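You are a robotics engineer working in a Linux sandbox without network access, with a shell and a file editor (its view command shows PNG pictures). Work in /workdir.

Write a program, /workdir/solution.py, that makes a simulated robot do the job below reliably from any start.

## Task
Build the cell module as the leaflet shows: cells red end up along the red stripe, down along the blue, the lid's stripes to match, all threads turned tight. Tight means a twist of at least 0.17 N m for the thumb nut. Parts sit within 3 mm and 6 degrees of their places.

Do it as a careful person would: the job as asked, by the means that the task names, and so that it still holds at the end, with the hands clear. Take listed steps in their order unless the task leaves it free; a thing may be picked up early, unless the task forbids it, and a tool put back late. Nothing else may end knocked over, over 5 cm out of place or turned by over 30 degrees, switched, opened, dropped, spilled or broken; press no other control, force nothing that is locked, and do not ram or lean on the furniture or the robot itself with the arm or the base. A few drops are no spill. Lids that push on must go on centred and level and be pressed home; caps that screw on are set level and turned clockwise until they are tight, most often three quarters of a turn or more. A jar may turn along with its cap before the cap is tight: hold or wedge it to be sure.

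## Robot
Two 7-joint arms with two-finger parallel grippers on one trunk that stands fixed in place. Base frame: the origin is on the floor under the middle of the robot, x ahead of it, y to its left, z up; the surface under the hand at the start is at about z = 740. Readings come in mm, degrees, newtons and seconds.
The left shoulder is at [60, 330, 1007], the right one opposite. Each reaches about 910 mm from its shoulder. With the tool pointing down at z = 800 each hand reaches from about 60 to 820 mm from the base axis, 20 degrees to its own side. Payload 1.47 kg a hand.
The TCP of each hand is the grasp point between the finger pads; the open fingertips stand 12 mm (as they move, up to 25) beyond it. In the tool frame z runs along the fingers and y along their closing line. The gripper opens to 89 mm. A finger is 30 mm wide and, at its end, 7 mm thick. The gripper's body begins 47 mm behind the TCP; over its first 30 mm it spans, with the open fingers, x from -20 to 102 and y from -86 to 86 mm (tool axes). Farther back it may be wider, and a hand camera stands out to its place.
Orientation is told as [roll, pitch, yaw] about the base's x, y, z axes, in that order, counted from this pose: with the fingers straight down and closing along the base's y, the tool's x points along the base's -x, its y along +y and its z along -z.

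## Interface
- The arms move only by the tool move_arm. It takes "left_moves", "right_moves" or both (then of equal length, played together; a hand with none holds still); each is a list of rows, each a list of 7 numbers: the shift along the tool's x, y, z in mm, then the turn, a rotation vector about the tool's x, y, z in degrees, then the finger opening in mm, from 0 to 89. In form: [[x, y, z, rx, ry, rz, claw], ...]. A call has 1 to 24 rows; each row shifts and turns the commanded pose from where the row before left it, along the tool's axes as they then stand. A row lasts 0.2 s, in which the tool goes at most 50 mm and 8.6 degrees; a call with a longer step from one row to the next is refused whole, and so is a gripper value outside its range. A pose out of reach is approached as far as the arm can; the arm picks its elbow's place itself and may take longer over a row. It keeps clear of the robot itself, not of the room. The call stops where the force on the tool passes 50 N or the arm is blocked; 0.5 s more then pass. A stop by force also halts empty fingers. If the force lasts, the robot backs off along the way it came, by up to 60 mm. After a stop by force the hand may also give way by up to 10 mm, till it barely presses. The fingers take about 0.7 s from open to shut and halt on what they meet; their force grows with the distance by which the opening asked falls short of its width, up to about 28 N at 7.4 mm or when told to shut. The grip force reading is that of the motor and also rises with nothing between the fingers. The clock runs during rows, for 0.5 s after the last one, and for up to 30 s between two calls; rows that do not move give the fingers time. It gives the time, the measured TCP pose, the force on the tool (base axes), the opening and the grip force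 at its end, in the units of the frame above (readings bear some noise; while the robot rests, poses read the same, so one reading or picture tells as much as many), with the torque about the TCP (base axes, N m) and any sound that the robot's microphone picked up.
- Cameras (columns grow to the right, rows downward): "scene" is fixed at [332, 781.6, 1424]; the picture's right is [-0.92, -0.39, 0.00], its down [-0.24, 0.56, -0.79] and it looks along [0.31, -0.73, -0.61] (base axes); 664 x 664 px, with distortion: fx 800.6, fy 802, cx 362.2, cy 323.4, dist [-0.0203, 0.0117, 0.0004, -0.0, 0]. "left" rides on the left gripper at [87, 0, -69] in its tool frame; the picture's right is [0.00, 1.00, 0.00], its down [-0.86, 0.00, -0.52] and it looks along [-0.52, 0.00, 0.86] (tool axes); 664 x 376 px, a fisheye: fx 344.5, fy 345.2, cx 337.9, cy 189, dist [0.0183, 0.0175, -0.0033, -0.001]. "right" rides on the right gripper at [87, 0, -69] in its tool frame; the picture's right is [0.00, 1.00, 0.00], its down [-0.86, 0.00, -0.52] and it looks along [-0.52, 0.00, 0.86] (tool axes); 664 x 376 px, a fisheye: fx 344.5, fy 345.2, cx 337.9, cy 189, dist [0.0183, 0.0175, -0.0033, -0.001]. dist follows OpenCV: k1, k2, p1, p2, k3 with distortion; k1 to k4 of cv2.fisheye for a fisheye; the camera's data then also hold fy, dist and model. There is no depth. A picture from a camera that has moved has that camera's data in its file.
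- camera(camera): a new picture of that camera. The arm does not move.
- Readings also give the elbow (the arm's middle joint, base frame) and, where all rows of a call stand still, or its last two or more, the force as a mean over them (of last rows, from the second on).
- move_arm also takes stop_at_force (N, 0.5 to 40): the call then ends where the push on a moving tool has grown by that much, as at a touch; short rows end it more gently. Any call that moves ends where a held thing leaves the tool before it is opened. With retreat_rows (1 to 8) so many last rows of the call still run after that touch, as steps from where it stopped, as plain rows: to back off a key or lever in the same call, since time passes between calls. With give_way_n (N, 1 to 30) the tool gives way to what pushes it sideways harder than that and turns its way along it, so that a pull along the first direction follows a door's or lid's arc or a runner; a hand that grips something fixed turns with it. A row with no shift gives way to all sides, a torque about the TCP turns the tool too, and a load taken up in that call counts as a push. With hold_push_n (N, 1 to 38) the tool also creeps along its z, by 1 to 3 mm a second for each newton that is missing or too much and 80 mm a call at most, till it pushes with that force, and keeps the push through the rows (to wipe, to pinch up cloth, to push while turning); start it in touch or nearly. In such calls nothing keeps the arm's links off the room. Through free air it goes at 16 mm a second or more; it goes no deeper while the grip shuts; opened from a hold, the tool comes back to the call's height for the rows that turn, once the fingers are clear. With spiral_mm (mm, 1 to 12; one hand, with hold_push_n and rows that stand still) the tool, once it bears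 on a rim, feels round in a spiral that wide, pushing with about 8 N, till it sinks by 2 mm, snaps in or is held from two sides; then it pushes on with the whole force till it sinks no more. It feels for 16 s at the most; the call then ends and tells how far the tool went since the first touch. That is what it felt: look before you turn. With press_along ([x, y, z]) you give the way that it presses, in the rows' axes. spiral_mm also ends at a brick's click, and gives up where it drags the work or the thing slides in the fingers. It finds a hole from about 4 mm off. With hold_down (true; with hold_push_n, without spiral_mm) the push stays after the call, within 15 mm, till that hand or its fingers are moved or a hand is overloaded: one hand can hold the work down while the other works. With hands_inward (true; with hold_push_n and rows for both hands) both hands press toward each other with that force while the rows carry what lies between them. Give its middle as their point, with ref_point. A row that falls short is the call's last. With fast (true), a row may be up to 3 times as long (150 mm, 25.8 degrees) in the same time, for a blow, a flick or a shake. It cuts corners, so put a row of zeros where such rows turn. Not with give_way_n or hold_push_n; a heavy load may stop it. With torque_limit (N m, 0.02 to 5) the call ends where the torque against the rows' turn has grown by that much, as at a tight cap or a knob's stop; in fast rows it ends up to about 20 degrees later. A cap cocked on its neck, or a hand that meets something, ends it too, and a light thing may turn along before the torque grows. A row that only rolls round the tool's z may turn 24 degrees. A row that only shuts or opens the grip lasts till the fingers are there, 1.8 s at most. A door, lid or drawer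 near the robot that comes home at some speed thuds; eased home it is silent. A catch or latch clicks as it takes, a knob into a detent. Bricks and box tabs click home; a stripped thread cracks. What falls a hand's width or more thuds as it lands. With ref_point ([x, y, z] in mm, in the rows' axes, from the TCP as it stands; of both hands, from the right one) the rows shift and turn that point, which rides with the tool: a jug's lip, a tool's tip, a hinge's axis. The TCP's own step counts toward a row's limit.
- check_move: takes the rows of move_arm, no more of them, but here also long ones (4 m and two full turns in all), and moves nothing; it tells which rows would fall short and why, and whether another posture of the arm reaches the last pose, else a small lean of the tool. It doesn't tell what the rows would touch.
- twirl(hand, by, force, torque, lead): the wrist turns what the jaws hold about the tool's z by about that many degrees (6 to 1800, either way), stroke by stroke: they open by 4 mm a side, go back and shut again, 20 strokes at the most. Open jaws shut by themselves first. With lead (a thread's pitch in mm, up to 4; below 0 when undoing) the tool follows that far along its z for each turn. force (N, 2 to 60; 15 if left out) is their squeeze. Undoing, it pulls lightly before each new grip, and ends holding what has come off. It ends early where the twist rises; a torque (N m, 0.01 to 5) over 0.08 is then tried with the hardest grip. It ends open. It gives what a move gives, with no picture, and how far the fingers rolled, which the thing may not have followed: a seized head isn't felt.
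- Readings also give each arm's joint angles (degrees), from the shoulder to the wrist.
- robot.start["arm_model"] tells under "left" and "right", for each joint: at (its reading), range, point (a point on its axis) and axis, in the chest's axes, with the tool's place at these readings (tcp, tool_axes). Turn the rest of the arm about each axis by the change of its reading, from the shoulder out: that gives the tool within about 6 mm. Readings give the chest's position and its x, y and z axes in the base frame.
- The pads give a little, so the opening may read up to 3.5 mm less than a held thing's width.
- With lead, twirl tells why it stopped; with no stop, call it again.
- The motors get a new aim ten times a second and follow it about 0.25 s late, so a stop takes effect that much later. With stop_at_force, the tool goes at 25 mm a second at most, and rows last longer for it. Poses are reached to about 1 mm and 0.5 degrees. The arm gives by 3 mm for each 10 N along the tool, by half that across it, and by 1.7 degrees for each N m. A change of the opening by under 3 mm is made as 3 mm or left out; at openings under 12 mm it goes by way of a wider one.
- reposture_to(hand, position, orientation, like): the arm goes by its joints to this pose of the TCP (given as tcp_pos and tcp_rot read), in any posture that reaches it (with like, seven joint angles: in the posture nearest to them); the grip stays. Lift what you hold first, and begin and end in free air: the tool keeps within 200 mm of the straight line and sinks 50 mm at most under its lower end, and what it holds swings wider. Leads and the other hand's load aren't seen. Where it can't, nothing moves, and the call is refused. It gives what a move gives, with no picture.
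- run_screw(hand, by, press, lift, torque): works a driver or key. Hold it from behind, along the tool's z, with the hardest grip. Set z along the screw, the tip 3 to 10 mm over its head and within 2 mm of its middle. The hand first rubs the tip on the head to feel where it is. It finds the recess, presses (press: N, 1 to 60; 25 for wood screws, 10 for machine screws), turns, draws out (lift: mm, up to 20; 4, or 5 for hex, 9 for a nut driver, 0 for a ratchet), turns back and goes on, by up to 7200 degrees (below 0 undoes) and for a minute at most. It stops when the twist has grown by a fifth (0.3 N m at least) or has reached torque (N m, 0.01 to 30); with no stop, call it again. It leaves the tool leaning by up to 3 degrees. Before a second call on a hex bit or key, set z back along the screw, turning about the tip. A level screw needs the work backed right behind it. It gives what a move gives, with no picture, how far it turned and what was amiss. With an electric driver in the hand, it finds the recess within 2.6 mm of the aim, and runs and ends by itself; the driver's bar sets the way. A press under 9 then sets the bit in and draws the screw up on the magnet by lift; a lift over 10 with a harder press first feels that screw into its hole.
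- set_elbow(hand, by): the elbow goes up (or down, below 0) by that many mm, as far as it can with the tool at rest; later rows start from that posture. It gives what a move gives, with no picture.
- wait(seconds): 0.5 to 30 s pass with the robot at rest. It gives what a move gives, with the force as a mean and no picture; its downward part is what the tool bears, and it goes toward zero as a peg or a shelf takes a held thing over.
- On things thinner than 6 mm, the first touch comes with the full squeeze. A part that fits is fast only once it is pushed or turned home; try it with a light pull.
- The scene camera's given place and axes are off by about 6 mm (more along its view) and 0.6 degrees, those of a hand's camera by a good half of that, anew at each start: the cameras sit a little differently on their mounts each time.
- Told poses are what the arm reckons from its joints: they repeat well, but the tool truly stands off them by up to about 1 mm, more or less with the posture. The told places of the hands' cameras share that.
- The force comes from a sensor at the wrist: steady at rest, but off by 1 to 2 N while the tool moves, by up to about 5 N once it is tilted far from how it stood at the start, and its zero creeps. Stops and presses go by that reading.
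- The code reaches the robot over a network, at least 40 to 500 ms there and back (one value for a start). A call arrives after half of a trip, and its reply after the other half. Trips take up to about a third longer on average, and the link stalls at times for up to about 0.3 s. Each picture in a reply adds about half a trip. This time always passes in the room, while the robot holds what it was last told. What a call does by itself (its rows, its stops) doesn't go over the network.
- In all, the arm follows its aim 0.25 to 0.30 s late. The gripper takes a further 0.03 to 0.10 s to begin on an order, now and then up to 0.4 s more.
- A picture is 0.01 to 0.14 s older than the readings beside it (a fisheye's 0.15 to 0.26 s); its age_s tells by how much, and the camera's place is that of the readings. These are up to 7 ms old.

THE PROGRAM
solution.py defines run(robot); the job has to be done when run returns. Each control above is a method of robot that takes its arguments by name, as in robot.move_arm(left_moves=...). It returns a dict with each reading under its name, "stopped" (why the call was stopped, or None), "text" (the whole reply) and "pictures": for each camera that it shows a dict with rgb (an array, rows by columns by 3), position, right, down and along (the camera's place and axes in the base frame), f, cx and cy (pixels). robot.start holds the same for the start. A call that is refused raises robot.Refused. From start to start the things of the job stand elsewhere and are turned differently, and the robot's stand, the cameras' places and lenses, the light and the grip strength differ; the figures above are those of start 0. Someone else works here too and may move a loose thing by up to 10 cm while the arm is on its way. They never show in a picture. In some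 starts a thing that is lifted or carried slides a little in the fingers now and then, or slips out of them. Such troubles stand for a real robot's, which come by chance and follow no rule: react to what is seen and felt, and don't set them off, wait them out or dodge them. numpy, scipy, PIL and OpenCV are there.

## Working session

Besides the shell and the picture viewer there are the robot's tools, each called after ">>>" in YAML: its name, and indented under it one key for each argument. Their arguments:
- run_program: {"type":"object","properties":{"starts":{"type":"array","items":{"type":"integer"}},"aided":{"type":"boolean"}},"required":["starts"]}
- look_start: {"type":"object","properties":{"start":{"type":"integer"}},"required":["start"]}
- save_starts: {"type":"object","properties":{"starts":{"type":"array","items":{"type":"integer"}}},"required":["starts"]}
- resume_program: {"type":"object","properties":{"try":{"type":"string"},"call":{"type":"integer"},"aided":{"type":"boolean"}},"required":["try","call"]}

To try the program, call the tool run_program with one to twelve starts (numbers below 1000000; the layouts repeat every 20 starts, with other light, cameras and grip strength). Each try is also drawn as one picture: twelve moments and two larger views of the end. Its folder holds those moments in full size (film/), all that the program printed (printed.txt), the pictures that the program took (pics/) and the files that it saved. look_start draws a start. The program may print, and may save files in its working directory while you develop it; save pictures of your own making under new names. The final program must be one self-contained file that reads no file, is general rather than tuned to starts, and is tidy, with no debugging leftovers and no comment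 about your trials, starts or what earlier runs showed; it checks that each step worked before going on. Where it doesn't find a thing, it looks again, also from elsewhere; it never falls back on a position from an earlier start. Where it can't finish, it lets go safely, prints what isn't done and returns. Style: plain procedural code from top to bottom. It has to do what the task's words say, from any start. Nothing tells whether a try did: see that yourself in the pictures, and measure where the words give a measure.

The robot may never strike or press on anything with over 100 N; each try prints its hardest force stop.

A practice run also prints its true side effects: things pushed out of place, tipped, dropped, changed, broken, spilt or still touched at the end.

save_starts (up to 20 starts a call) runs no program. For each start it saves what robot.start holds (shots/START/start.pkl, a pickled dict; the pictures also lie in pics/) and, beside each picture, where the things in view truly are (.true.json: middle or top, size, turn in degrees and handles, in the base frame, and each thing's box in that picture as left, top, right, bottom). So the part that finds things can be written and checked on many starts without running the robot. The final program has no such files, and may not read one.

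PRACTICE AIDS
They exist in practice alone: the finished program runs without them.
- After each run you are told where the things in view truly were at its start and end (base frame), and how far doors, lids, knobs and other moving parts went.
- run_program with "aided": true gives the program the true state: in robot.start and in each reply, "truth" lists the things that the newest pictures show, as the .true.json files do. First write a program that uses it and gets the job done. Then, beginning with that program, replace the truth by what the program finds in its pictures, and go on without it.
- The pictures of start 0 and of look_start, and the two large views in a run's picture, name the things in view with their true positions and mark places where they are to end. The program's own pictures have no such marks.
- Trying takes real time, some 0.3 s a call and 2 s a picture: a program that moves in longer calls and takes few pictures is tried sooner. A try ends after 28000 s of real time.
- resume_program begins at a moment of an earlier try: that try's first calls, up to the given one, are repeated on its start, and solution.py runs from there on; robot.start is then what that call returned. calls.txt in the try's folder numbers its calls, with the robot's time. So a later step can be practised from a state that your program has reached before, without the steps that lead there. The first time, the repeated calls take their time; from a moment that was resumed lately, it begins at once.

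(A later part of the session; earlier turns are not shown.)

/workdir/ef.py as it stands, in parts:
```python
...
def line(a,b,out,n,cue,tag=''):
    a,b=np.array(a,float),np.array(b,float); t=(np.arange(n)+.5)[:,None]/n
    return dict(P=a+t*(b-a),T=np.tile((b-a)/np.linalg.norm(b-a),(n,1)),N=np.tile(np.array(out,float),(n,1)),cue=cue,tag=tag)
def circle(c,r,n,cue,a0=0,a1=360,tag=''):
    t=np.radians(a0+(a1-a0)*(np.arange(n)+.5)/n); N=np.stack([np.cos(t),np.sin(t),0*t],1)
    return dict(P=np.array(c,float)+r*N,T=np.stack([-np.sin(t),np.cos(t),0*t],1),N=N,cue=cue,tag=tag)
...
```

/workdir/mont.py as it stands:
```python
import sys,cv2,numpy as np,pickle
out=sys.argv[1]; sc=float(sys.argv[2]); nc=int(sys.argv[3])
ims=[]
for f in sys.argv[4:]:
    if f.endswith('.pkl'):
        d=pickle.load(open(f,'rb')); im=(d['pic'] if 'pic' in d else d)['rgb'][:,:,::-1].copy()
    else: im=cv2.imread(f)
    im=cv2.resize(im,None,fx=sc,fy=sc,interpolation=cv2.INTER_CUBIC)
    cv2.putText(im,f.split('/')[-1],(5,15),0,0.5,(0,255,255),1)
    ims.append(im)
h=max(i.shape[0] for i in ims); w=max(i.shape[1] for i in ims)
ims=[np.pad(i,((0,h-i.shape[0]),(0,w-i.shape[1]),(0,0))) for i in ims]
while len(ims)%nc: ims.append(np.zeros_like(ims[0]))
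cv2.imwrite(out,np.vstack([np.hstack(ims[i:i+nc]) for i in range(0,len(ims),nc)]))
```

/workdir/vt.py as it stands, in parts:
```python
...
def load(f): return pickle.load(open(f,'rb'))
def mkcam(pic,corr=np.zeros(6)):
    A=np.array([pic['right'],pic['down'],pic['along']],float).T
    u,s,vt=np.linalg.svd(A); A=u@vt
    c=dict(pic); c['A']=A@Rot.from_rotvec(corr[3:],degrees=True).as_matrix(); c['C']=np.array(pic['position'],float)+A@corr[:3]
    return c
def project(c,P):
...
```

>>> run_program:
  starts: [110,111,112,113,114,115,116,117,118,119]
  aided: true

```text
start 110: the program ran to its end; ended at 24 s after 12 calls; force stops 0; side effects: none; picture: runs/008_start110/film.png
truly, at the start (base frame, mm): battery cell middle [368.0, 237.0, 772.0], turned 84.0 degrees; battery cell middle [529.0, 301.0, 778.0], turned -87.0 degrees; battery cell middle [531.0, 261.0, 778.0], turned -87.0 degrees; battery cell middle [387.0, 191.0, 772.0], turned 6.0 degrees; battery cell middle [579.0, 344.0, 778.0], turned -87.0 degrees; battery cell middle [772.0, 244.0, 772.0], turned 39.0 degrees; battery cell middle [583.0, 264.0, 778.0], turned -87.0 degrees; battery cell middle [641.0, 120.0, 772.0], turned 169.0 degrees; protection board middle [390.0, -30.0, 766.0], turned -114.0 degrees; contact lid middle [653.0, -264.0, 752.0], turned 85.0 degrees; thumb nut middle [452.0, -226.0, 746.0], turned -154.0 degrees; thumb nut middle [388.0, -286.0, 746.0], turned -92.0 degrees; cell block middle [556.0, 283.0, 751.0], turned -87.0 degrees; cell frame middle [550.0, 30.0, 788.0], turned -90.0 degrees; board rest middle [390.0, -30.0, 748.0], turned -114.0 degrees; module leaflet middle [866.0, -48.0, 873.0], turned -81.0 degrees
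truly, at the end (base frame, mm): battery cell middle [368.0, 237.0, 772.0], turned 84.0 degrees; battery cell middle [529.0, 301.0, 778.0], turned -87.0 degrees; battery cell middle [531.0, 261.0, 778.0], turned -87.0 degrees; battery cell middle [387.0, 191.0, 772.0], turned 6.0 degrees; battery cell middle [579.0, 344.0, 778.0], turned -87.0 degrees; battery cell middle [772.0, 244.0, 772.0], turned 39.0 degrees; battery cell middle [583.0, 264.0, 778.0], turned -87.0 degrees; battery cell middle [641.0, 120.0, 772.0], turned 169.0 degrees; protection board middle [390.0, -30.0, 766.0], turned -114.0 degrees; contact lid middle [653.0, -264.0, 752.0], turned 85.0 degrees; thumb nut middle [452.0, -226.0, 746.0], turned -154.0 degrees; thumb nut middle [388.0, -286.0, 746.0], turned -92.0 degrees; cell block middle [556.0, 283.0, 751.0], turned -87.0 degrees; scrap tray middle [490.0, -700.0, 754.0], turned -90.0 degrees

start 111: the program ran to its end; ended at 25 s after 12 calls; force stops 0; side effects: none; picture: runs/008_start111/film.png
truly, at the start (base frame, mm): battery cell middle [382.0, 211.0, 772.0], turned 94.0 degrees; battery cell middle [526.0, 268.0, 778.0], turned -81.0 degrees; battery cell middle [532.0, 228.0, 778.0], turned -81.0 degrees; battery cell middle [428.0, 129.0, 772.0], turned 81.0 degrees; battery cell middle [572.0, 315.0, 778.0], turned -81.0 degrees; battery cell middle [662.0, 294.0, 772.0], turned -73.0 degrees; battery cell middle [584.0, 236.0, 778.0], turned -81.0 degrees; battery cell middle [645.0, 62.0, 772.0], turned -153.0 degrees; protection board middle [481.0, -172.0, 766.0], turned -104.0 degrees; contact lid middle [604.0, -209.0, 752.0], turned -92.0 degrees; thumb nut middle [477.0, -357.0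, 746.0], turned -168.0 degrees; thumb nut middle [705.0, -280.0, 746.0], turned 111.0 degrees; board rest middle [481.0, -172.0, 748.0], turned -104.0 degrees; cell frame middle [550.0, -20.0, 788.0], turned -90.0 degrees; cell block middle [555.0, 252.0, 751.0], turned -81.0 degrees
truly, at the end (base frame, mm): battery cell middle [382.0, 211.0, 772.0], turned 94.0 degrees; battery cell middle [526.0, 268.0, 778.0], turned -81.0 degrees; battery cell middle [532.0, 228.0, 778.0], turned -81.0 degrees; battery cell middle [428.0, 129.0, 772.0], turned 81.0 degrees; battery cell middle [572.0, 315.0, 778.0], turned -81.0 degrees; battery cell middle [662.0, 294.0, 772.0], turned -73.0 degrees; battery cell middle [584.0, 236.0, 778.0], turned -81.0 degrees; battery cell middle [645.0, 62.0, 772.0], turned -153.0 degrees; protection board middle [481.0, -172.0, 766.0], turned -104.0 degrees; contact lid middle [604.0, -209.0, 752.0], turned -92.0 degrees; thumb nut middle [477.0, -357.0, 746.0], turned -168.0 degrees; thumb nut middle [705.0, -280.0, 746.0], turned 111.0 degrees; cell block middle [555.0, 252.0, 751.0], turned -81.0 degrees; board rest middle [481.0, -172.0, 748.0], turned -104.0 degrees; scrap tray middle [490.0, -750.0, 754.0], turned -90.0 degrees

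start 112: the program ran to its end; ended at 26 s after 12 calls; force stops 0; side effects: none; picture: runs/008_start112/film.png
truly, at the start (base frame, mm): battery cell middle [484.0, 157.0, 772.0], turned 105.0 degrees; battery cell middle [559.0, 162.0, 778.0], turned -99.0 degrees; battery cell middle [552.0, 122.0, 778.0], turned -99.0 degrees; battery cell middle [460.0, 55.0, 772.0], turned -27.0 degrees; battery cell middle [616.0, 193.0, 778.0], turned -99.0 degrees; battery cell middle [761.0, 125.0, 772.0], turned -93.0 degrees; battery cell middle [604.0, 114.0, 778.0], turned -99.0 degrees; battery cell middle [724.0, -64.0, 772.0], turned 45.0 degrees; protection board middle [527.0, -275.0, 766.0], turned -104.0 degrees; contact lid middle [647.0, -382.0, 752.0], turned -3.0 degrees; thumb nut middle [596.0, -230.0, 746.0], turned -64.0 degrees; thumb nut middle [420.0, -270.0, 746.0], turned 14.0 degrees; board rest middle [527.0, -275.0, 748.0], turned -104.0 degrees; cell frame middle [600.0, -70.0, 788.0], turned -90.0 degrees; cell block middle [581.0, 138.0, 751.0], turned -99.0 degrees
truly, at the end (base frame, mm): battery cell middle [484.0, 157.0, 772.0], turned 105.0 degrees; battery cell middle [559.0, 162.0, 778.0], turned -99.0 degrees; battery cell middle [552.0, 122.0, 778.0], turned -99.0 degrees; battery cell middle [460.0, 55.0, 772.0], turned -27.0 degrees; battery cell middle [616.0, 193.0, 778.0], turned -99.0 degrees; battery cell middle [761.0, 125.0, 772.0], turned -93.0 degrees; battery cell middle [604.0, 114.0, 778.0], turned -99.0 degrees; battery cell middle [724.0, -64.0, 772.0], turned 45.0 degrees; protection board middle [527.0, -275.0, 766.0], turned -104.0 degrees; contact lid middle [647.0, -382.0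, 752.0], turned -3.0 degrees; thumb nut middle [596.0, -230.0, 746.0], turned -64.0 degrees; thumb nut middle [420.0, -270.0, 746.0], turned 14.0 degrees; board rest middle [527.0, -275.0, 748.0], turned -104.0 degrees; cell block middle [581.0, 138.0, 751.0], turned -99.0 degrees

start 113: the program ran to its end; ended at 28 s after 12 calls; force stops 0; side effects: none; picture: runs/008_start113/film.png
truly, at the start (base frame, mm): battery cell middle [723.0, 461.0, 772.0], turned -10.0 degrees; battery cell middle [572.0, 265.0, 778.0], turned -83.0 degrees; battery cell middle [577.0, 226.0, 778.0], turned -83.0 degrees; battery cell middle [542.0, 29.0, 772.0], turned 8.0 degrees; battery cell middle [618.0, 312.0, 778.0], turned -83.0 degrees; battery cell middle [748.0, 269.0, 772.0], turned -170.0 degrees; battery cell middle [628.0, 232.0, 778.0], turned -83.0 degrees; battery cell middle [786.0, -9.0, 772.0], turned 35.0 degrees; protection board middle [614.0, -176.0, 766.0], turned -66.0 degrees; contact lid middle [758.0, -203.0, 752.0], turned -86.0 degrees; thumb nut middle [531.0, -226.0, 746.0], turned 36.0 degrees; thumb nut middle [445.0, -87.0, 746.0], turned -98.0 degrees; cell block middle [600.0, 249.0, 751.0], turned -83.0 degrees; board rest middle [614.0, -176.0, 748.0], turned -66.0 degrees; cell frame middle [650.0, 30.0, 788.0], turned -90.0 degrees
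truly, at the end (base frame, mm): battery cell middle [723.0, 461.0, 772.0], turned -10.0 degrees; battery cell middle [572.0, 265.0, 778.0], turned -83.0 degrees; battery cell middle [577.0, 226.0, 778.0], turned -83.0 degrees; battery cell middle [542.0, 29.0, 772.0], turned 8.0 degrees; battery cell middle [618.0, 312.0, 778.0], turned -83.0 degrees; battery cell middle [748.0, 269.0, 772.0], turned -170.0 degrees; battery cell middle [628.0, 232.0, 778.0], turned -83.0 degrees; battery cell middle [786.0, -9.0, 772.0], turned 35.0 degrees; protection board middle [614.0, -176.0, 766.0], turned -66.0 degrees; contact lid middle [758.0, -203.0, 752.0], turned -86.0 degrees; thumb nut middle [531.0, -226.0, 746.0], turned 36.0 degrees; thumb nut middle [445.0, -87.0, 746.0], turned -98.0 degrees; cell block middle [600.0, 249.0, 751.0], turned -83.0 degrees; scrap tray middle [590.0, -700.0, 754.0], turned -90.0 degrees; board rest middle [614.0, -176.0, 748.0], turned -66.0 degrees

start 114: the program ran to its end; ended at 26 s after 12 calls; force stops 0; side effects: none; picture: runs/008_start114/film.png
truly, at the start (base frame, mm): battery cell middle [625.0, 344.0, 772.0], turned 30.0 degrees; battery cell middle [621.0, 225.0, 778.0], turned -89.0 degrees; battery cell middle [622.0, 185.0, 778.0], turned -89.0 degrees; battery cell middle [623.0, 145.0, 778.0], turned -89.0 degrees; battery cell middle [673.0, 266.0, 778.0], turned -89.0 degrees; battery cell middle [673.0, 226.0, 778.0], turned -89.0 degrees; battery cell middle [674.0, 186.0, 778.0], turned -89.0 degrees; battery cell middle [675.0, 73.0, 772.0], turned -138.0 degrees; protection board middle [543.0, -270.0, 766.0], turned -102.0 degrees; contact lid middle [675.0, -263.0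, 752.0], turned 101.0 degrees; thumb nut middle [455.0, -245.0, 746.0], turned -109.0 degrees; thumb nut middle [410.0, -128.0, 746.0], turned 80.0 degrees; cell block middle [648.0, 206.0, 751.0], turned -89.0 degrees; board rest middle [543.0, -270.0, 748.0], turned -102.0 degrees; cell frame middle [600.0, -70.0, 788.0], turned -90.0 degrees
truly, at the end (base frame, mm): battery cell middle [625.0, 344.0, 772.0], turned 30.0 degrees; battery cell middle [621.0, 225.0, 778.0], turned -89.0 degrees; battery cell middle [622.0, 185.0, 778.0], turned -89.0 degrees; battery cell middle [623.0, 145.0, 778.0], turned -89.0 degrees; battery cell middle [673.0, 266.0, 778.0], turned -89.0 degrees; battery cell middle [673.0, 226.0, 778.0], turned -89.0 degrees; battery cell middle [674.0, 186.0, 778.0], turned -89.0 degrees; battery cell middle [675.0, 73.0, 772.0], turned -138.0 degrees; protection board middle [543.0, -270.0, 766.0], turned -102.0 degrees; contact lid middle [675.0, -263.0, 752.0], turned 101.0 degrees; thumb nut middle [455.0, -245.0, 746.0], turned -109.0 degrees; thumb nut middle [410.0, -128.0, 746.0], turned 80.0 degrees; board rest middle [543.0, -270.0, 748.0], turned -102.0 degrees; cell block middle [648.0, 206.0, 751.0], turned -89.0 degrees

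start 115: the program ran to its end; ended at 25 s after 12 calls; force stops 0; side effects: none; picture: runs/008_start115/film.png
truly, at the start (base frame, mm): battery cell middle [454.0, 296.0, 772.0], turned 59.0 degrees; battery cell middle [539.0, 261.0, 778.0], turned -86.0 degrees; battery cell middle [542.0, 221.0, 778.0], turned -86.0 degrees; battery cell middle [484.0, 106.0, 772.0], turned -148.0 degrees; battery cell middle [588.0, 305.0, 778.0], turned -86.0 degrees; battery cell middle [694.0, 154.0, 772.0], turned 114.0 degrees; battery cell middle [594.0, 225.0, 778.0], turned -86.0 degrees; battery cell middle [436.0, 40.0, 772.0], turned 68.0 degrees; protection board middle [494.0, -186.0, 766.0], turned -100.0 degrees; contact lid middle [627.0, -170.0, 752.0], turned 14.0 degrees; thumb nut middle [341.0, -51.0, 746.0], turned 70.0 degrees; thumb nut middle [534.0, -430.0, 746.0], turned -12.0 degrees; cell block middle [566.0, 243.0, 751.0], turned -86.0 degrees; cell frame middle [550.0, -20.0, 788.0], turned -90.0 degrees; board rest middle [494.0, -186.0, 748.0], turned -100.0 degrees
truly, at the end (base frame, mm): battery cell middle [454.0, 296.0, 772.0], turned 59.0 degrees; battery cell middle [539.0, 261.0, 778.0], turned -86.0 degrees; battery cell middle [542.0, 221.0, 778.0], turned -86.0 degrees; battery cell middle [484.0, 106.0, 772.0], turned -148.0 degrees; battery cell middle [588.0, 305.0, 778.0], turned -86.0 degrees; battery cell middle [694.0, 154.0, 772.0], turned 114.0 degrees; battery cell middle [594.0, 225.0, 778.0], turned -86.0 degrees; battery cell middle [436.0, 40.0, 772.0], turned 68.0 degrees; protection board middle [494.0, -186.0, 766.0], turned -100.0 degrees; contact lid middle [627.0, -170.0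, 752.0], turned 14.0 degrees; thumb nut middle [341.0, -51.0, 746.0], turned 70.0 degrees; thumb nut middle [534.0, -430.0, 746.0], turned -12.0 degrees; cell block middle [566.0, 243.0, 751.0], turned -86.0 degrees; board rest middle [494.0, -186.0, 748.0], turned -100.0 degrees; scrap tray middle [490.0, -750.0, 754.0], turned -90.0 degrees

start 116: the program ran to its end; ended at 26 s after 12 calls; force stops 0; side effects: none; picture: runs/008_start116/film.png
truly, at the start (base frame, mm): battery cell middle [416.0, 234.0, 772.0], turned 24.0 degrees; battery cell middle [514.0, 235.0, 778.0], turned -90.0 degrees; battery cell middle [514.0, 195.0, 778.0], turned -90.0 degrees; battery cell middle [408.0, 163.0, 772.0], turned 31.0 degrees; battery cell middle [566.0, 275.0, 778.0], turned -90.0 degrees; battery cell middle [664.0, 175.0, 772.0], turned -80.0 degrees; battery cell middle [566.0, 195.0, 778.0], turned -90.0 degrees; battery cell middle [692.0, -62.0, 772.0], turned 158.0 degrees; protection board middle [397.0, -102.0, 766.0], turned -118.0 degrees; contact lid middle [607.0, -285.0, 752.0], turned -109.0 degrees; thumb nut middle [407.0, 31.0, 746.0], turned -69.0 degrees; thumb nut middle [486.0, -314.0, 746.0], turned 29.0 degrees; board rest middle [397.0, -102.0, 748.0], turned -118.0 degrees; cell frame middle [550.0, -20.0, 788.0], turned -90.0 degrees; cell block middle [540.0, 215.0, 751.0], turned -90.0 degrees
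truly, at the end (base frame, mm): battery cell middle [416.0, 234.0, 772.0], turned 24.0 degrees; battery cell middle [514.0, 235.0, 778.0], turned -90.0 degrees; battery cell middle [514.0, 195.0, 778.0], turned -90.0 degrees; battery cell middle [408.0, 163.0, 772.0], turned 31.0 degrees; battery cell middle [566.0, 275.0, 778.0], turned -90.0 degrees; battery cell middle [664.0, 175.0, 772.0], turned -80.0 degrees; battery cell middle [566.0, 195.0, 778.0], turned -90.0 degrees; battery cell middle [692.0, -62.0, 772.0], turned 158.0 degrees; protection board middle [397.0, -102.0, 766.0], turned -118.0 degrees; contact lid middle [607.0, -285.0, 752.0], turned -109.0 degrees; thumb nut middle [407.0, 31.0, 746.0], turned -69.0 degrees; thumb nut middle [486.0, -314.0, 746.0], turned 29.0 degrees; cell block middle [540.0, 215.0, 751.0], turned -90.0 degrees; scrap tray middle [490.0, -750.0, 754.0], turned -90.0 degrees

start 117: the program ran to its end; ended at 22 s after 12 calls; force stops 0; side effects: none; picture: runs/008_start117/film.png
truly, at the start (base frame, mm): battery cell middle [457.0, 328.0, 772.0], turned -18.0 degrees; battery cell middle [706.0, 317.0, 778.0], turned -95.0 degrees; battery cell middle [702.0, 277.0, 778.0], turned -95.0 degrees; battery cell middle [482.0, 37.0, 772.0], turned 152.0 degrees; battery cell middle [761.0, 352.0, 778.0], turned -95.0 degrees; battery cell middle [758.0, 312.0, 778.0], turned -95.0 degrees; battery cell middle [754.0, 272.0, 778.0], turned -95.0 degrees; battery cell middle [816.0, 113.0, 772.0], turned -115.0 degrees; protection board middle [569.0, -188.0, 766.0], turned -98.0 degrees; contact lid middle [712.0, -216.0, 752.0], turned -81.0 degrees; thumb nut middle [806.0, -214.0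, 746.0], turned 40.0 degrees; thumb nut middle [437.0, -186.0, 746.0], turned -155.0 degrees; board rest middle [569.0, -188.0, 748.0], turned -98.0 degrees; cell frame middle [650.0, 30.0, 788.0], turned -90.0 degrees; cell block middle [730.0, 295.0, 751.0], turned -95.0 degrees
truly, at the end (base frame, mm): battery cell middle [457.0, 328.0, 772.0], turned -18.0 degrees; battery cell middle [706.0, 317.0, 778.0], turned -95.0 degrees; battery cell middle [702.0, 277.0, 778.0], turned -95.0 degrees; battery cell middle [482.0, 37.0, 772.0], turned 152.0 degrees; battery cell middle [761.0, 352.0, 778.0], turned -95.0 degrees; battery cell middle [758.0, 312.0, 778.0], turned -95.0 degrees; battery cell middle [754.0, 272.0, 778.0], turned -95.0 degrees; battery cell middle [816.0, 113.0, 772.0], turned -115.0 degrees; protection board middle [569.0, -188.0, 766.0], turned -98.0 degrees; contact lid middle [712.0, -216.0, 752.0], turned -81.0 degrees; thumb nut middle [806.0, -214.0, 746.0], turned 40.0 degrees; thumb nut middle [437.0, -186.0, 746.0], turned -155.0 degrees; scrap tray middle [590.0, -700.0, 754.0], turned -90.0 degrees; board rest middle [569.0, -188.0, 748.0], turned -98.0 degrees; cell block middle [730.0, 295.0, 751.0], turned -95.0 degrees

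start 118: the program ran to its end; ended at 31 s after 12 calls; force stops 0; side effects: none; picture: runs/008_start118/film.png
truly, at the start (base frame, mm): battery cell middle [464.0, 204.0, 772.0], turned 13.0 degrees; battery cell middle [510.0, 168.0, 778.0], turned -69.0 degrees; battery cell middle [525.0, 131.0, 778.0], turned -69.0 degrees; battery cell middle [374.0, -180.0, 772.0], turned 16.0 degrees; battery cell middle [544.0, 225.0, 778.0], turned -69.0 degrees; battery cell middle [702.0, 185.0, 772.0], turned 29.0 degrees; battery cell middle [573.0, 150.0, 778.0], turned -69.0 degrees; battery cell middle [697.0, 33.0, 772.0], turned 44.0 degrees; protection board middle [461.0, -224.0, 766.0], turned -71.0 degrees; contact lid middle [652.0, -283.0, 752.0], turned -85.0 degrees; thumb nut middle [492.0, -464.0, 746.0], turned -62.0 degrees; thumb nut middle [301.0, -302.0, 746.0], turned -24.0 degrees; cell block middle [542.0, 159.0, 751.0], turned -69.0 degrees; board rest middle [461.0, -224.0, 748.0], turned -71.0 degrees; cell frame middle [550.0, -70.0, 788.0], turned -90.0 degrees
truly, at the end (base frame, mm): battery cell middle [464.0, 204.0, 772.0], turned 13.0 degrees; battery cell middle [510.0, 168.0, 778.0], turned -69.0 degrees; battery cell middle [525.0, 131.0, 778.0], turned -69.0 degrees; battery cell middle [374.0, -180.0, 772.0], turned 16.0 degrees; battery cell middle [544.0, 225.0, 778.0], turned -69.0 degrees; battery cell middle [702.0, 185.0, 772.0], turned 29.0 degrees; battery cell middle [573.0, 150.0, 778.0], turned -69.0 degrees; battery cell middle [697.0, 33.0, 772.0], turned 44.0 degrees; protection board middle [461.0, -224.0, 766.0], turned -71.0 degrees; contact lid middle [652.0, -283.0,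 752.0], turned -85.0 degrees; thumb nut middle [492.0, -464.0, 746.0], turned -62.0 degrees; thumb nut middle [301.0, -302.0, 746.0], turned -24.0 degrees; board rest middle [461.0, -224.0, 748.0], turned -71.0 degrees; cell block middle [542.0, 159.0, 751.0], turned -69.0 degrees

start 119: the program ran to its end; ended at 25 s after 12 calls; force stops 0; side effects: none; picture: runs/008_start119/film.png
truly, at the start (base frame, mm): battery cell middle [403.0, 391.0, 772.0], turned 87.0 degrees; battery cell middle [514.0, 235.0, 778.0], turned -90.0 degrees; battery cell middle [514.0, 195.0, 778.0], turned -90.0 degrees; battery cell middle [436.0, 30.0, 772.0], turned -116.0 degrees; battery cell middle [566.0, 275.0, 778.0], turned -90.0 degrees; battery cell middle [684.0, 141.0, 772.0], turned -140.0 degrees; battery cell middle [566.0, 195.0, 778.0], turned -90.0 degrees; battery cell middle [662.0, -56.0, 772.0], turned 82.0 degrees; protection board middle [385.0, -115.0, 766.0], turned -65.0 degrees; contact lid middle [623.0, -247.0, 752.0], turned -104.0 degrees; thumb nut middle [705.0, -373.0, 746.0], turned 115.0 degrees; thumb nut middle [671.0, -107.0, 746.0], turned 100.0 degrees; board rest middle [385.0, -115.0, 748.0], turned -65.0 degrees; cell frame middle [550.0, -20.0, 788.0], turned -90.0 degrees; cell block middle [540.0, 215.0, 751.0], turned -90.0 degrees; module leaflet middle [842.0, -80.0, 873.0], turned -91.0 degrees
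truly, at the end (base frame, mm): battery cell middle [403.0, 391.0, 772.0], turned 87.0 degrees; battery cell middle [514.0, 235.0, 778.0], turned -90.0 degrees; battery cell middle [514.0, 195.0, 778.0], turned -90.0 degrees; battery cell middle [436.0, 30.0, 772.0], turned -116.0 degrees; battery cell middle [566.0, 275.0, 778.0], turned -90.0 degrees; battery cell middle [684.0, 141.0, 772.0], turned -140.0 degrees; battery cell middle [566.0, 195.0, 778.0], turned -90.0 degrees; battery cell middle [662.0, -56.0, 772.0], turned 82.0 degrees; protection board middle [385.0, -115.0, 766.0], turned -65.0 degrees; contact lid middle [623.0, -247.0, 752.0], turned -104.0 degrees; thumb nut middle [705.0, -373.0, 746.0], turned 115.0 degrees; thumb nut middle [671.0, -107.0, 746.0], turned 100.0 degrees; cell block middle [540.0, 215.0, 751.0], turned -90.0 degrees; scrap tray middle [490.0, -750.0, 754.0], turned -90.0 degrees
```

View /workdir/v/sv.png

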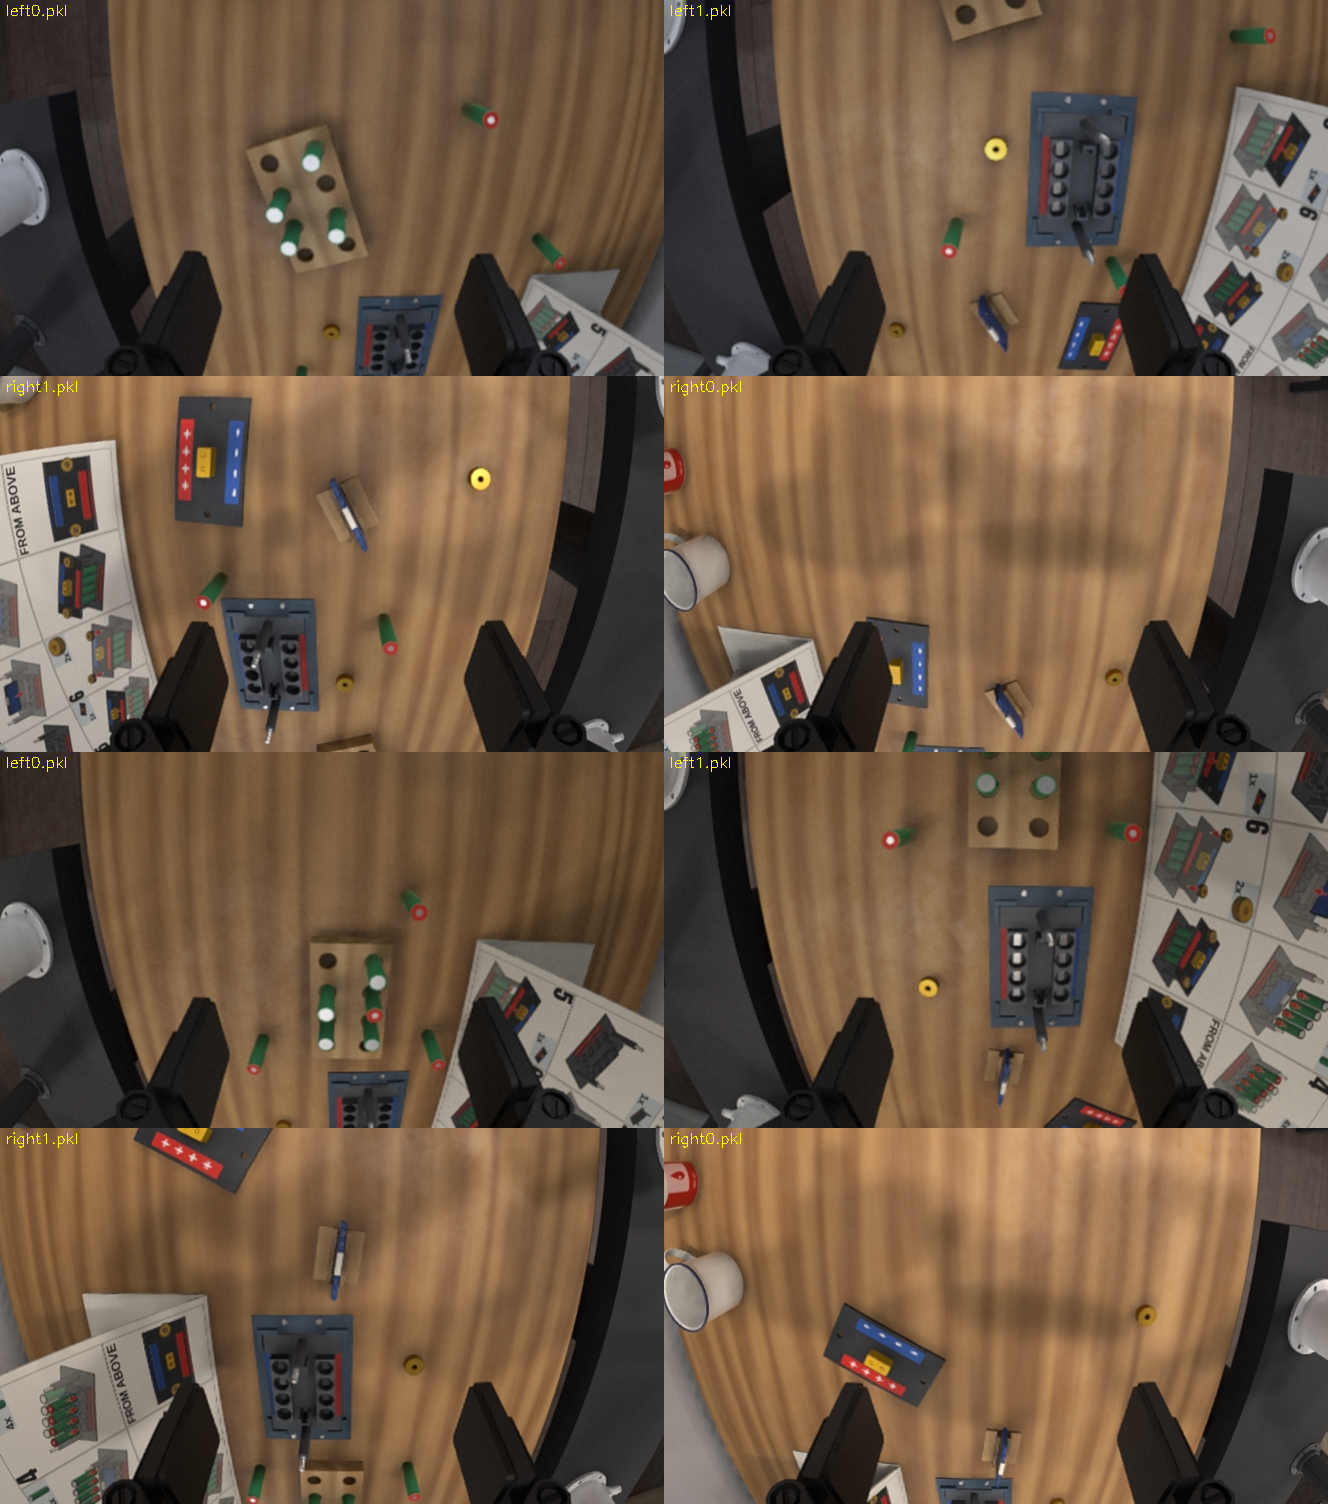

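```bash
cd /workdir && python3 mont.py v/sv.png 0.6 4 $(for i in 100 101 102 103 104 105 106 107 108 109; do echo runs/007_start$i/right1.pkl; done; for i in 110 111 112 113 114 115 116 117 118 119; do echo runs/008_start$i/right1.pkl; done)
python3 - <<'E'
import pickle,glob,json
d=pickle.load(open('runs/007_start104/right1.pkl','rb'))
print(d['truth'][:3], [ (t['name']) for t in d['truth']])
for s in range(20):
    for f in glob.glob(f'shots/{s}/pics/*scene.true.json'):
        T=json.load(open(f))
        T=T if isinstance(T,list) else T.get('things',T)
        fr=[t for t in T if t['name']=='cell frame']
        for t in T:
            if 'leaflet' in t['name']: print(s,t['name'],t.get('middle'),t.get('size'),t.get('turn'),fr[0]['middle'] if fr else None)
E
```

```text
[{'name': 'battery cell', 'centre': [635.0, 381.0, 772.0], 'size': [18.0, 18.0, 65.0], 'yaw': 59.0, 'tilt': 0, 'foot_top_z': [740.0, 805.0]}, {'name': 'battery cell', 'centre': [543.0, 271.0, 778.0], 'size': [18.0, 18.0, 65.0], 'yaw': -91.0, 'tilt': 180, 'foot_top_z': [746.0, 811.0]}, {'name': 'battery cell', 'centre': [542.0, 231.0, 778.0], 'size': [18.0, 18.0, 65.0], 'yaw': -91.0, 'tilt': 180, 'foot_top_z': [746.0, 811.0]}] ['battery cell', 'battery cell', 'battery cell', 'battery cell', 'battery cell', 'battery cell', 'battery cell', 'battery cell', 'protection board', 'contact lid', 'thumb nut', 'thumb nut', 'board rest', 'cell frame', 'cell block', 'module leaflet']
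```

View /workdir/v/sv.png

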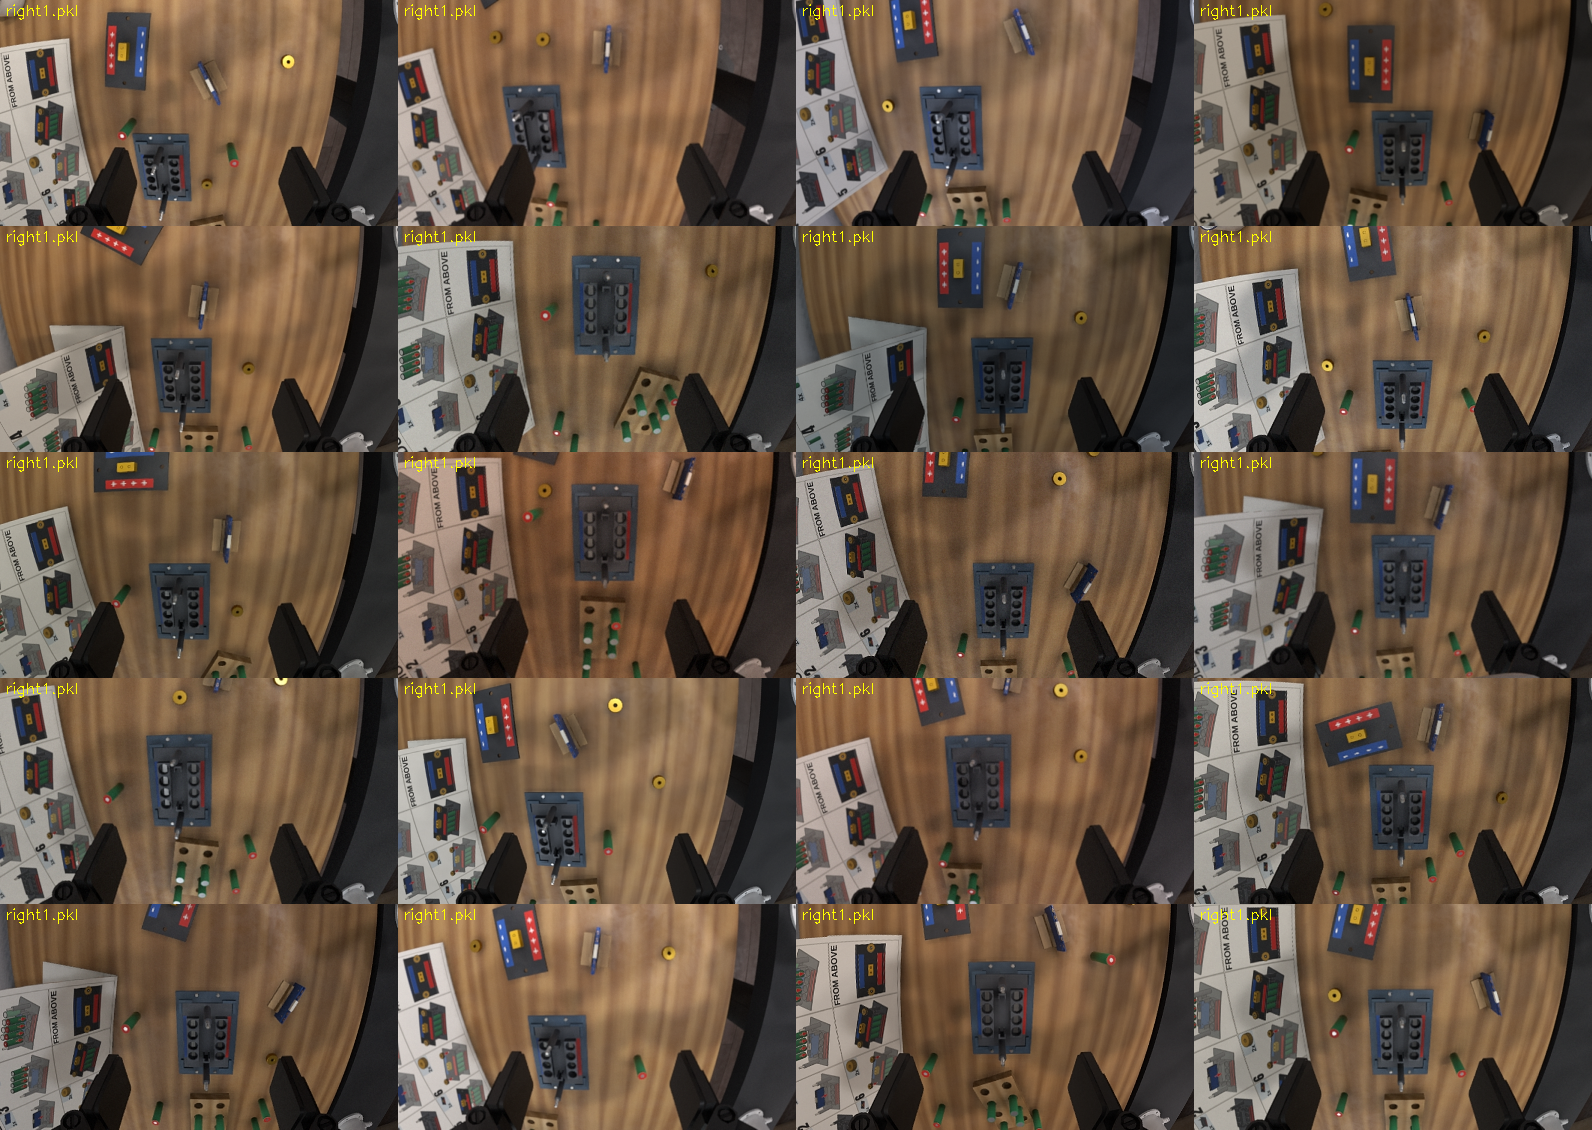

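```bash
cd /workdir && cat > cs.py <<'E'
from vt import *
import glob
from ef import rz
F=sorted(glob.glob('runs/00[78]_start1*/*[01].pkl'),key=lambda f:f[9:])
F=[f for f in F if 'left' in f or 'right' in f]
def truth(f):
    T={}
    for g in glob.glob(f.rsplit('/',1)[0]+'/*[01].pkl'):
        for t in load(g)['truth']: T[(t['name'],tuple(np.round(np.array(t['centre'])/10)))]=t
    return list(T.values())
if __name__=='__main__':
    for f in F[::4]:
        T=truth(f); fr=[t for t in T if t['name']=='cell frame'][0]
        print(f[9:17],fr['centre'],[(t['centre'],t['size'],t['yaw'],t['tilt'],t['foot_top_z']) for t in T if t['name']=='module leaflet'])
    print(set(t['name'] for f in F[::4] for t in truth(f)))
    for f in F[:24:2]+F[36:40]:
        im=load(f)['pic']['rgb'].astype(float); w=im[20:240,170:500].reshape(-1,3); print(f[9:],np.median(w,0))
E
python3 cs.py
```

```text
start100 [650.0, 80.0, 788.0] [([932.0, -14.0, 873.0], [420.0, 193.0, 265.0], -92.0, 0, [740.0, 1005.0])]
start101 [700.0, -20.0, 788.0] []
start102 [650.0, -20.0, 788.0] [([950.0, -110.0, 873.0], [420.0, 193.0, 265.0], -81.0, 0, [740.0, 1005.0])]
start103 [550.0, 30.0, 788.0] [([862.0, -47.0, 873.0], [420.0, 193.0, 265.0], -89.0, 0, [740.0, 1005.0])]
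start104 [600.0, 30.0, 788.0] [([815.0, 117.0, 873.0], [420.0, 193.0, 265.0], -92.0, 0, [740.0, 1005.0])]
start105 [550.0, -120.0, 788.0] [([816.0, -38.0, 873.0], [420.0, 193.0, 265.0], -91.0, 0, [740.0, 1005.0])]
start106 [550.0, 30.0, 788.0] [([825.0, 106.0, 873.0], [420.0, 193.0, 265.0], -99.0, 0, [740.0, 1005.0])]
start107 [550.0, 80.0, 788.0] [([845.0, 8.0, 873.0], [420.0, 193.0, 265.0], -91.0, 0, [740.0, 1005.0])]
start108 [600.0, 30.0, 788.0] [([901.0, 31.0, 873.0], [420.0, 193.0, 265.0], -84.0, 0, [740.0, 1005.0])]
start109 [550.0, -120.0, 788.0] [([838.0, -63.0, 873.0], [420.0, 193.0, 265.0], -90.0, 0, [740.0, 1005.0])]
start110 [550.0, 30.0, 788.0] [([866.0, -48.0, 873.0], [420.0, 193.0, 265.0], -81.0, 0, [740.0, 1005.0])]
start111 [550.0, -20.0, 788.0] [([841.0, 15.0, 873.0], [420.0, 193.0, 265.0], -103.0, 0, [740.0, 1005.0])]
start112 [600.0, -70.0, 788.0] [([928.0, -65.0, 873.0], [420.0, 193.0, 265.0], -84.0, 0, [740.0, 1005.0])]
start113 [650.0, 30.0, 788.0] []
start114 [600.0, -70.0, 788.0] [([895.0, 44.0, 873.0], [420.0, 193.0, 265.0], -84.0, 0, [740.0, 1005.0])]
start115 [550.0, -20.0, 788.0] [([837.0, -68.0, 873.0], [420.0, 193.0, 265.0], -94.0, 0, [740.0, 1005.0])]
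start116 [550.0, -20.0, 788.0] [([863.0, 38.0, 873.0], [420.0, 193.0, 265.0], -103.0, 0, [740.0, 1005.0])]
start117 [650.0, 30.0, 788.0] []
start118 [550.0, -70.0, 788.0] [([858.0, -28.0, 873.0], [420.0, 193.0, 265.0], -98.0, 0, [740.0, 1005.0])]
start119 [550.0, -20.0, 788.0] [([842.0, -80.0, 873.0], [420.0, 193.0, 265.0], -91.0, 0, [740.0, 1005.0])]
{'cell block', 'lid', 'contact lid', 'board rest', 'enamel mug', 'protection board', 'thumb nut', 'cell frame', 'planet gear', 'battery cell', 'module leaflet', 'scrap tray'}
start100/left0.pkl [115.  90.  66.]
start100/right0.pkl [151. 115.  81.]
start101/left0.pkl [145. 107.  79.]
start101/right0.pkl [133.  96.  67.]
start102/left0.pkl [146. 112.  85.]
start102/right0.pkl [115.  89.  67.]
start103/left0.pkl [139. 105.  67.]
start103/right0.pkl [108.  79.  51.]
start104/left0.pkl [114.  86.  58.]
start104/right0.pkl [155. 115.  79.]
start105/left0.pkl [128.  97.  66.]
start105/right0.pkl [118.  90.  63.]
start109/left0.pkl [146. 107.  74.]
start109/left1.pkl [143. 106.  74.]
start109/right0.pkl [128.  83.  54.]
start109/right1.pkl [112.  75.  53.]
```

```bash
cd /workdir && cat > cs2.py <<'E'
from cs import *
import matplotlib
E
python3 -c "import matplotlib; print(matplotlib.__version__)"; cat > cs2.py <<'E'
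from cs import *
def wood(rgb):
    p=rgb[::4,::4].reshape(-1,3).astype(float)+2
    q=np.log(p); u=q[:,0]-q[:,1]; v=q[:,1]-q[:,2]
    k=(u>.1)&(u<.6)&(v>.1)&(v<.6)&(p[:,1]>45)
    return np.median(p[k],0)
S={}
def add(k,c,P,w):
    uv=project(c,np.atleast_2d(P)); 
    for u,v in uv:
        if 3<u<660 and 3<v<235 or (230<u<440 and 3<v<372):
            p=c['rgb'][int(v)-1:int(v)+2,int(u)-1:int(u)+2].reshape(-1,3).mean(0)+2
            S.setdefault(k,[]).append(p/w)
for f in F:
    d=load(f); c=mkcam(d['pic']); w=wood(c['rgb']); T=truth(f)
    for t in T:
        p=np.array(t['centre']); R=rz(t['yaw'])
        if t['name']=='battery cell':
            e=c['C']-p; 
            if np.hypot(*e[:2])>120: add('cell',c,p+[0,0,5],w)
            if t['tilt']>90: add('grey',c,p+[0,0,32],w)
        if t['name']=='thumb nut': add('nut',c,p+np.array([[0,6,6],[6,0,6],[-6,0,6],[0,-6,6]]),w)
        if t['name']=='contact lid':
            add('block',c,p+[0,0,11],w)
            add('s1',c,p+np.array([[0,29,-7],[22,29,-7],[-22,29,-7]])@R.T,w)
            add('s2',c,p+np.array([[0,-29,-7],[22,-29,-7],[-22,-29,-7]])@R.T,w)
            add('plate',c,p+np.array([[58,25,-7],[-58,-25,-7]])@R.T,w)
        if t['name']=='protection board':
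            e=(c['C']-p)@R
            if abs(e[1])>120: add('board',c,p+np.array([[20,0,8],[-20,0,8]])@R.T,w)
        if t['name']=='cell frame': add('nest',c,p+np.array([[85,45,-45],[-85,45,-45],[85,-45,-45],[-85,-45,-45]])@R.T,w)
        if t['name']=='module leaflet': add('leaf',c,p+np.array([[x,-96+40*.5,-133+40*.9] for x in(-190,-140,0,140,190)])@R.T,w)
    rng=np.random.default_rng(0); add('wood',c,np.c_[rng.uniform(320,430,12),rng.uniform(-600,600,12),np.full(12,740)],w)
im=np.full((900,1200,3),255,np.uint8)
col=dict(wood=(40,90,160),cell=(0,200,0),grey=(150,150,150),nut=(0,200,255),block=(0,120,120),s1=(255,100,0),s2=(0,0,255),plate=(0,0,0),board=(160,0,120),nest=(255,200,100),leaf=(255,0,255))
def px(u,v): return (int(700+u*400),int(450-v*330))
for a in np.arange(-1.6,1.3,.2):
    cv2.line(im,px(a,-2),px(a,2),(225,225,225)); cv2.line(im,px(-2,a),px(2,a),(225,225,225)); cv2.putText(im,'%.1f'%a,(px(a,0)[0],890),0,.4,(0,0,0)); cv2.putText(im,'%.1f'%a,(2,px(0,a)[1]),0,.4,(0,0,0))
for i,(k,cc) in enumerate(col.items()):
    q=np.log(np.array(S[k])); cv2.putText(im,k,(1100,20+18*i),0,.5,cc)
    for u,v in zip(q[:,0]-q[:,1],q[:,1]-q[:,2]): cv2.circle(im,px(u,v),2,cc,-1)
    print(k,len(q),'lum',np.percentile(np.exp(q[:,1]),[5,25,50,75,95]).round(2))
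cv2.imwrite('v/cs.png',im)
E
python3 cs2.py
```

```text
wood 280 lum [0.83 0.96 1.02 1.11 1.26]
cell 229 lum [0.68 0.79 0.86 0.95 1.09]
grey 128 lum [1.13 1.46 1.76 2.12 2.49]
nut 268 lum [0.55 0.84 1.   1.3  2.17]
block 35 lum [1.21 1.34 1.43 1.49 1.63]
s1 106 lum [0.65 0.77 0.81 0.89 1.05]
s2 118 lum [0.44 0.52 0.61 0.77 1.21]
plate 76 lum [0.44 0.49 0.54 0.62 0.71]
board 16 lum [0.37 0.45 0.51 0.59 1.19]
nest 230 lum [0.58 0.66 0.72 0.78 0.86]
leaf 85 lum [0.34 0.51 0.97 1.31 1.63]Traceback (most recent call last):
  File "<string>", line 1, in <module>
    import matplotlib; print(matplotlib.__version__)
    ^^^^^^^^^^^^^^^^^
ModuleNotFoundError: No module named 'matplotlib'
```

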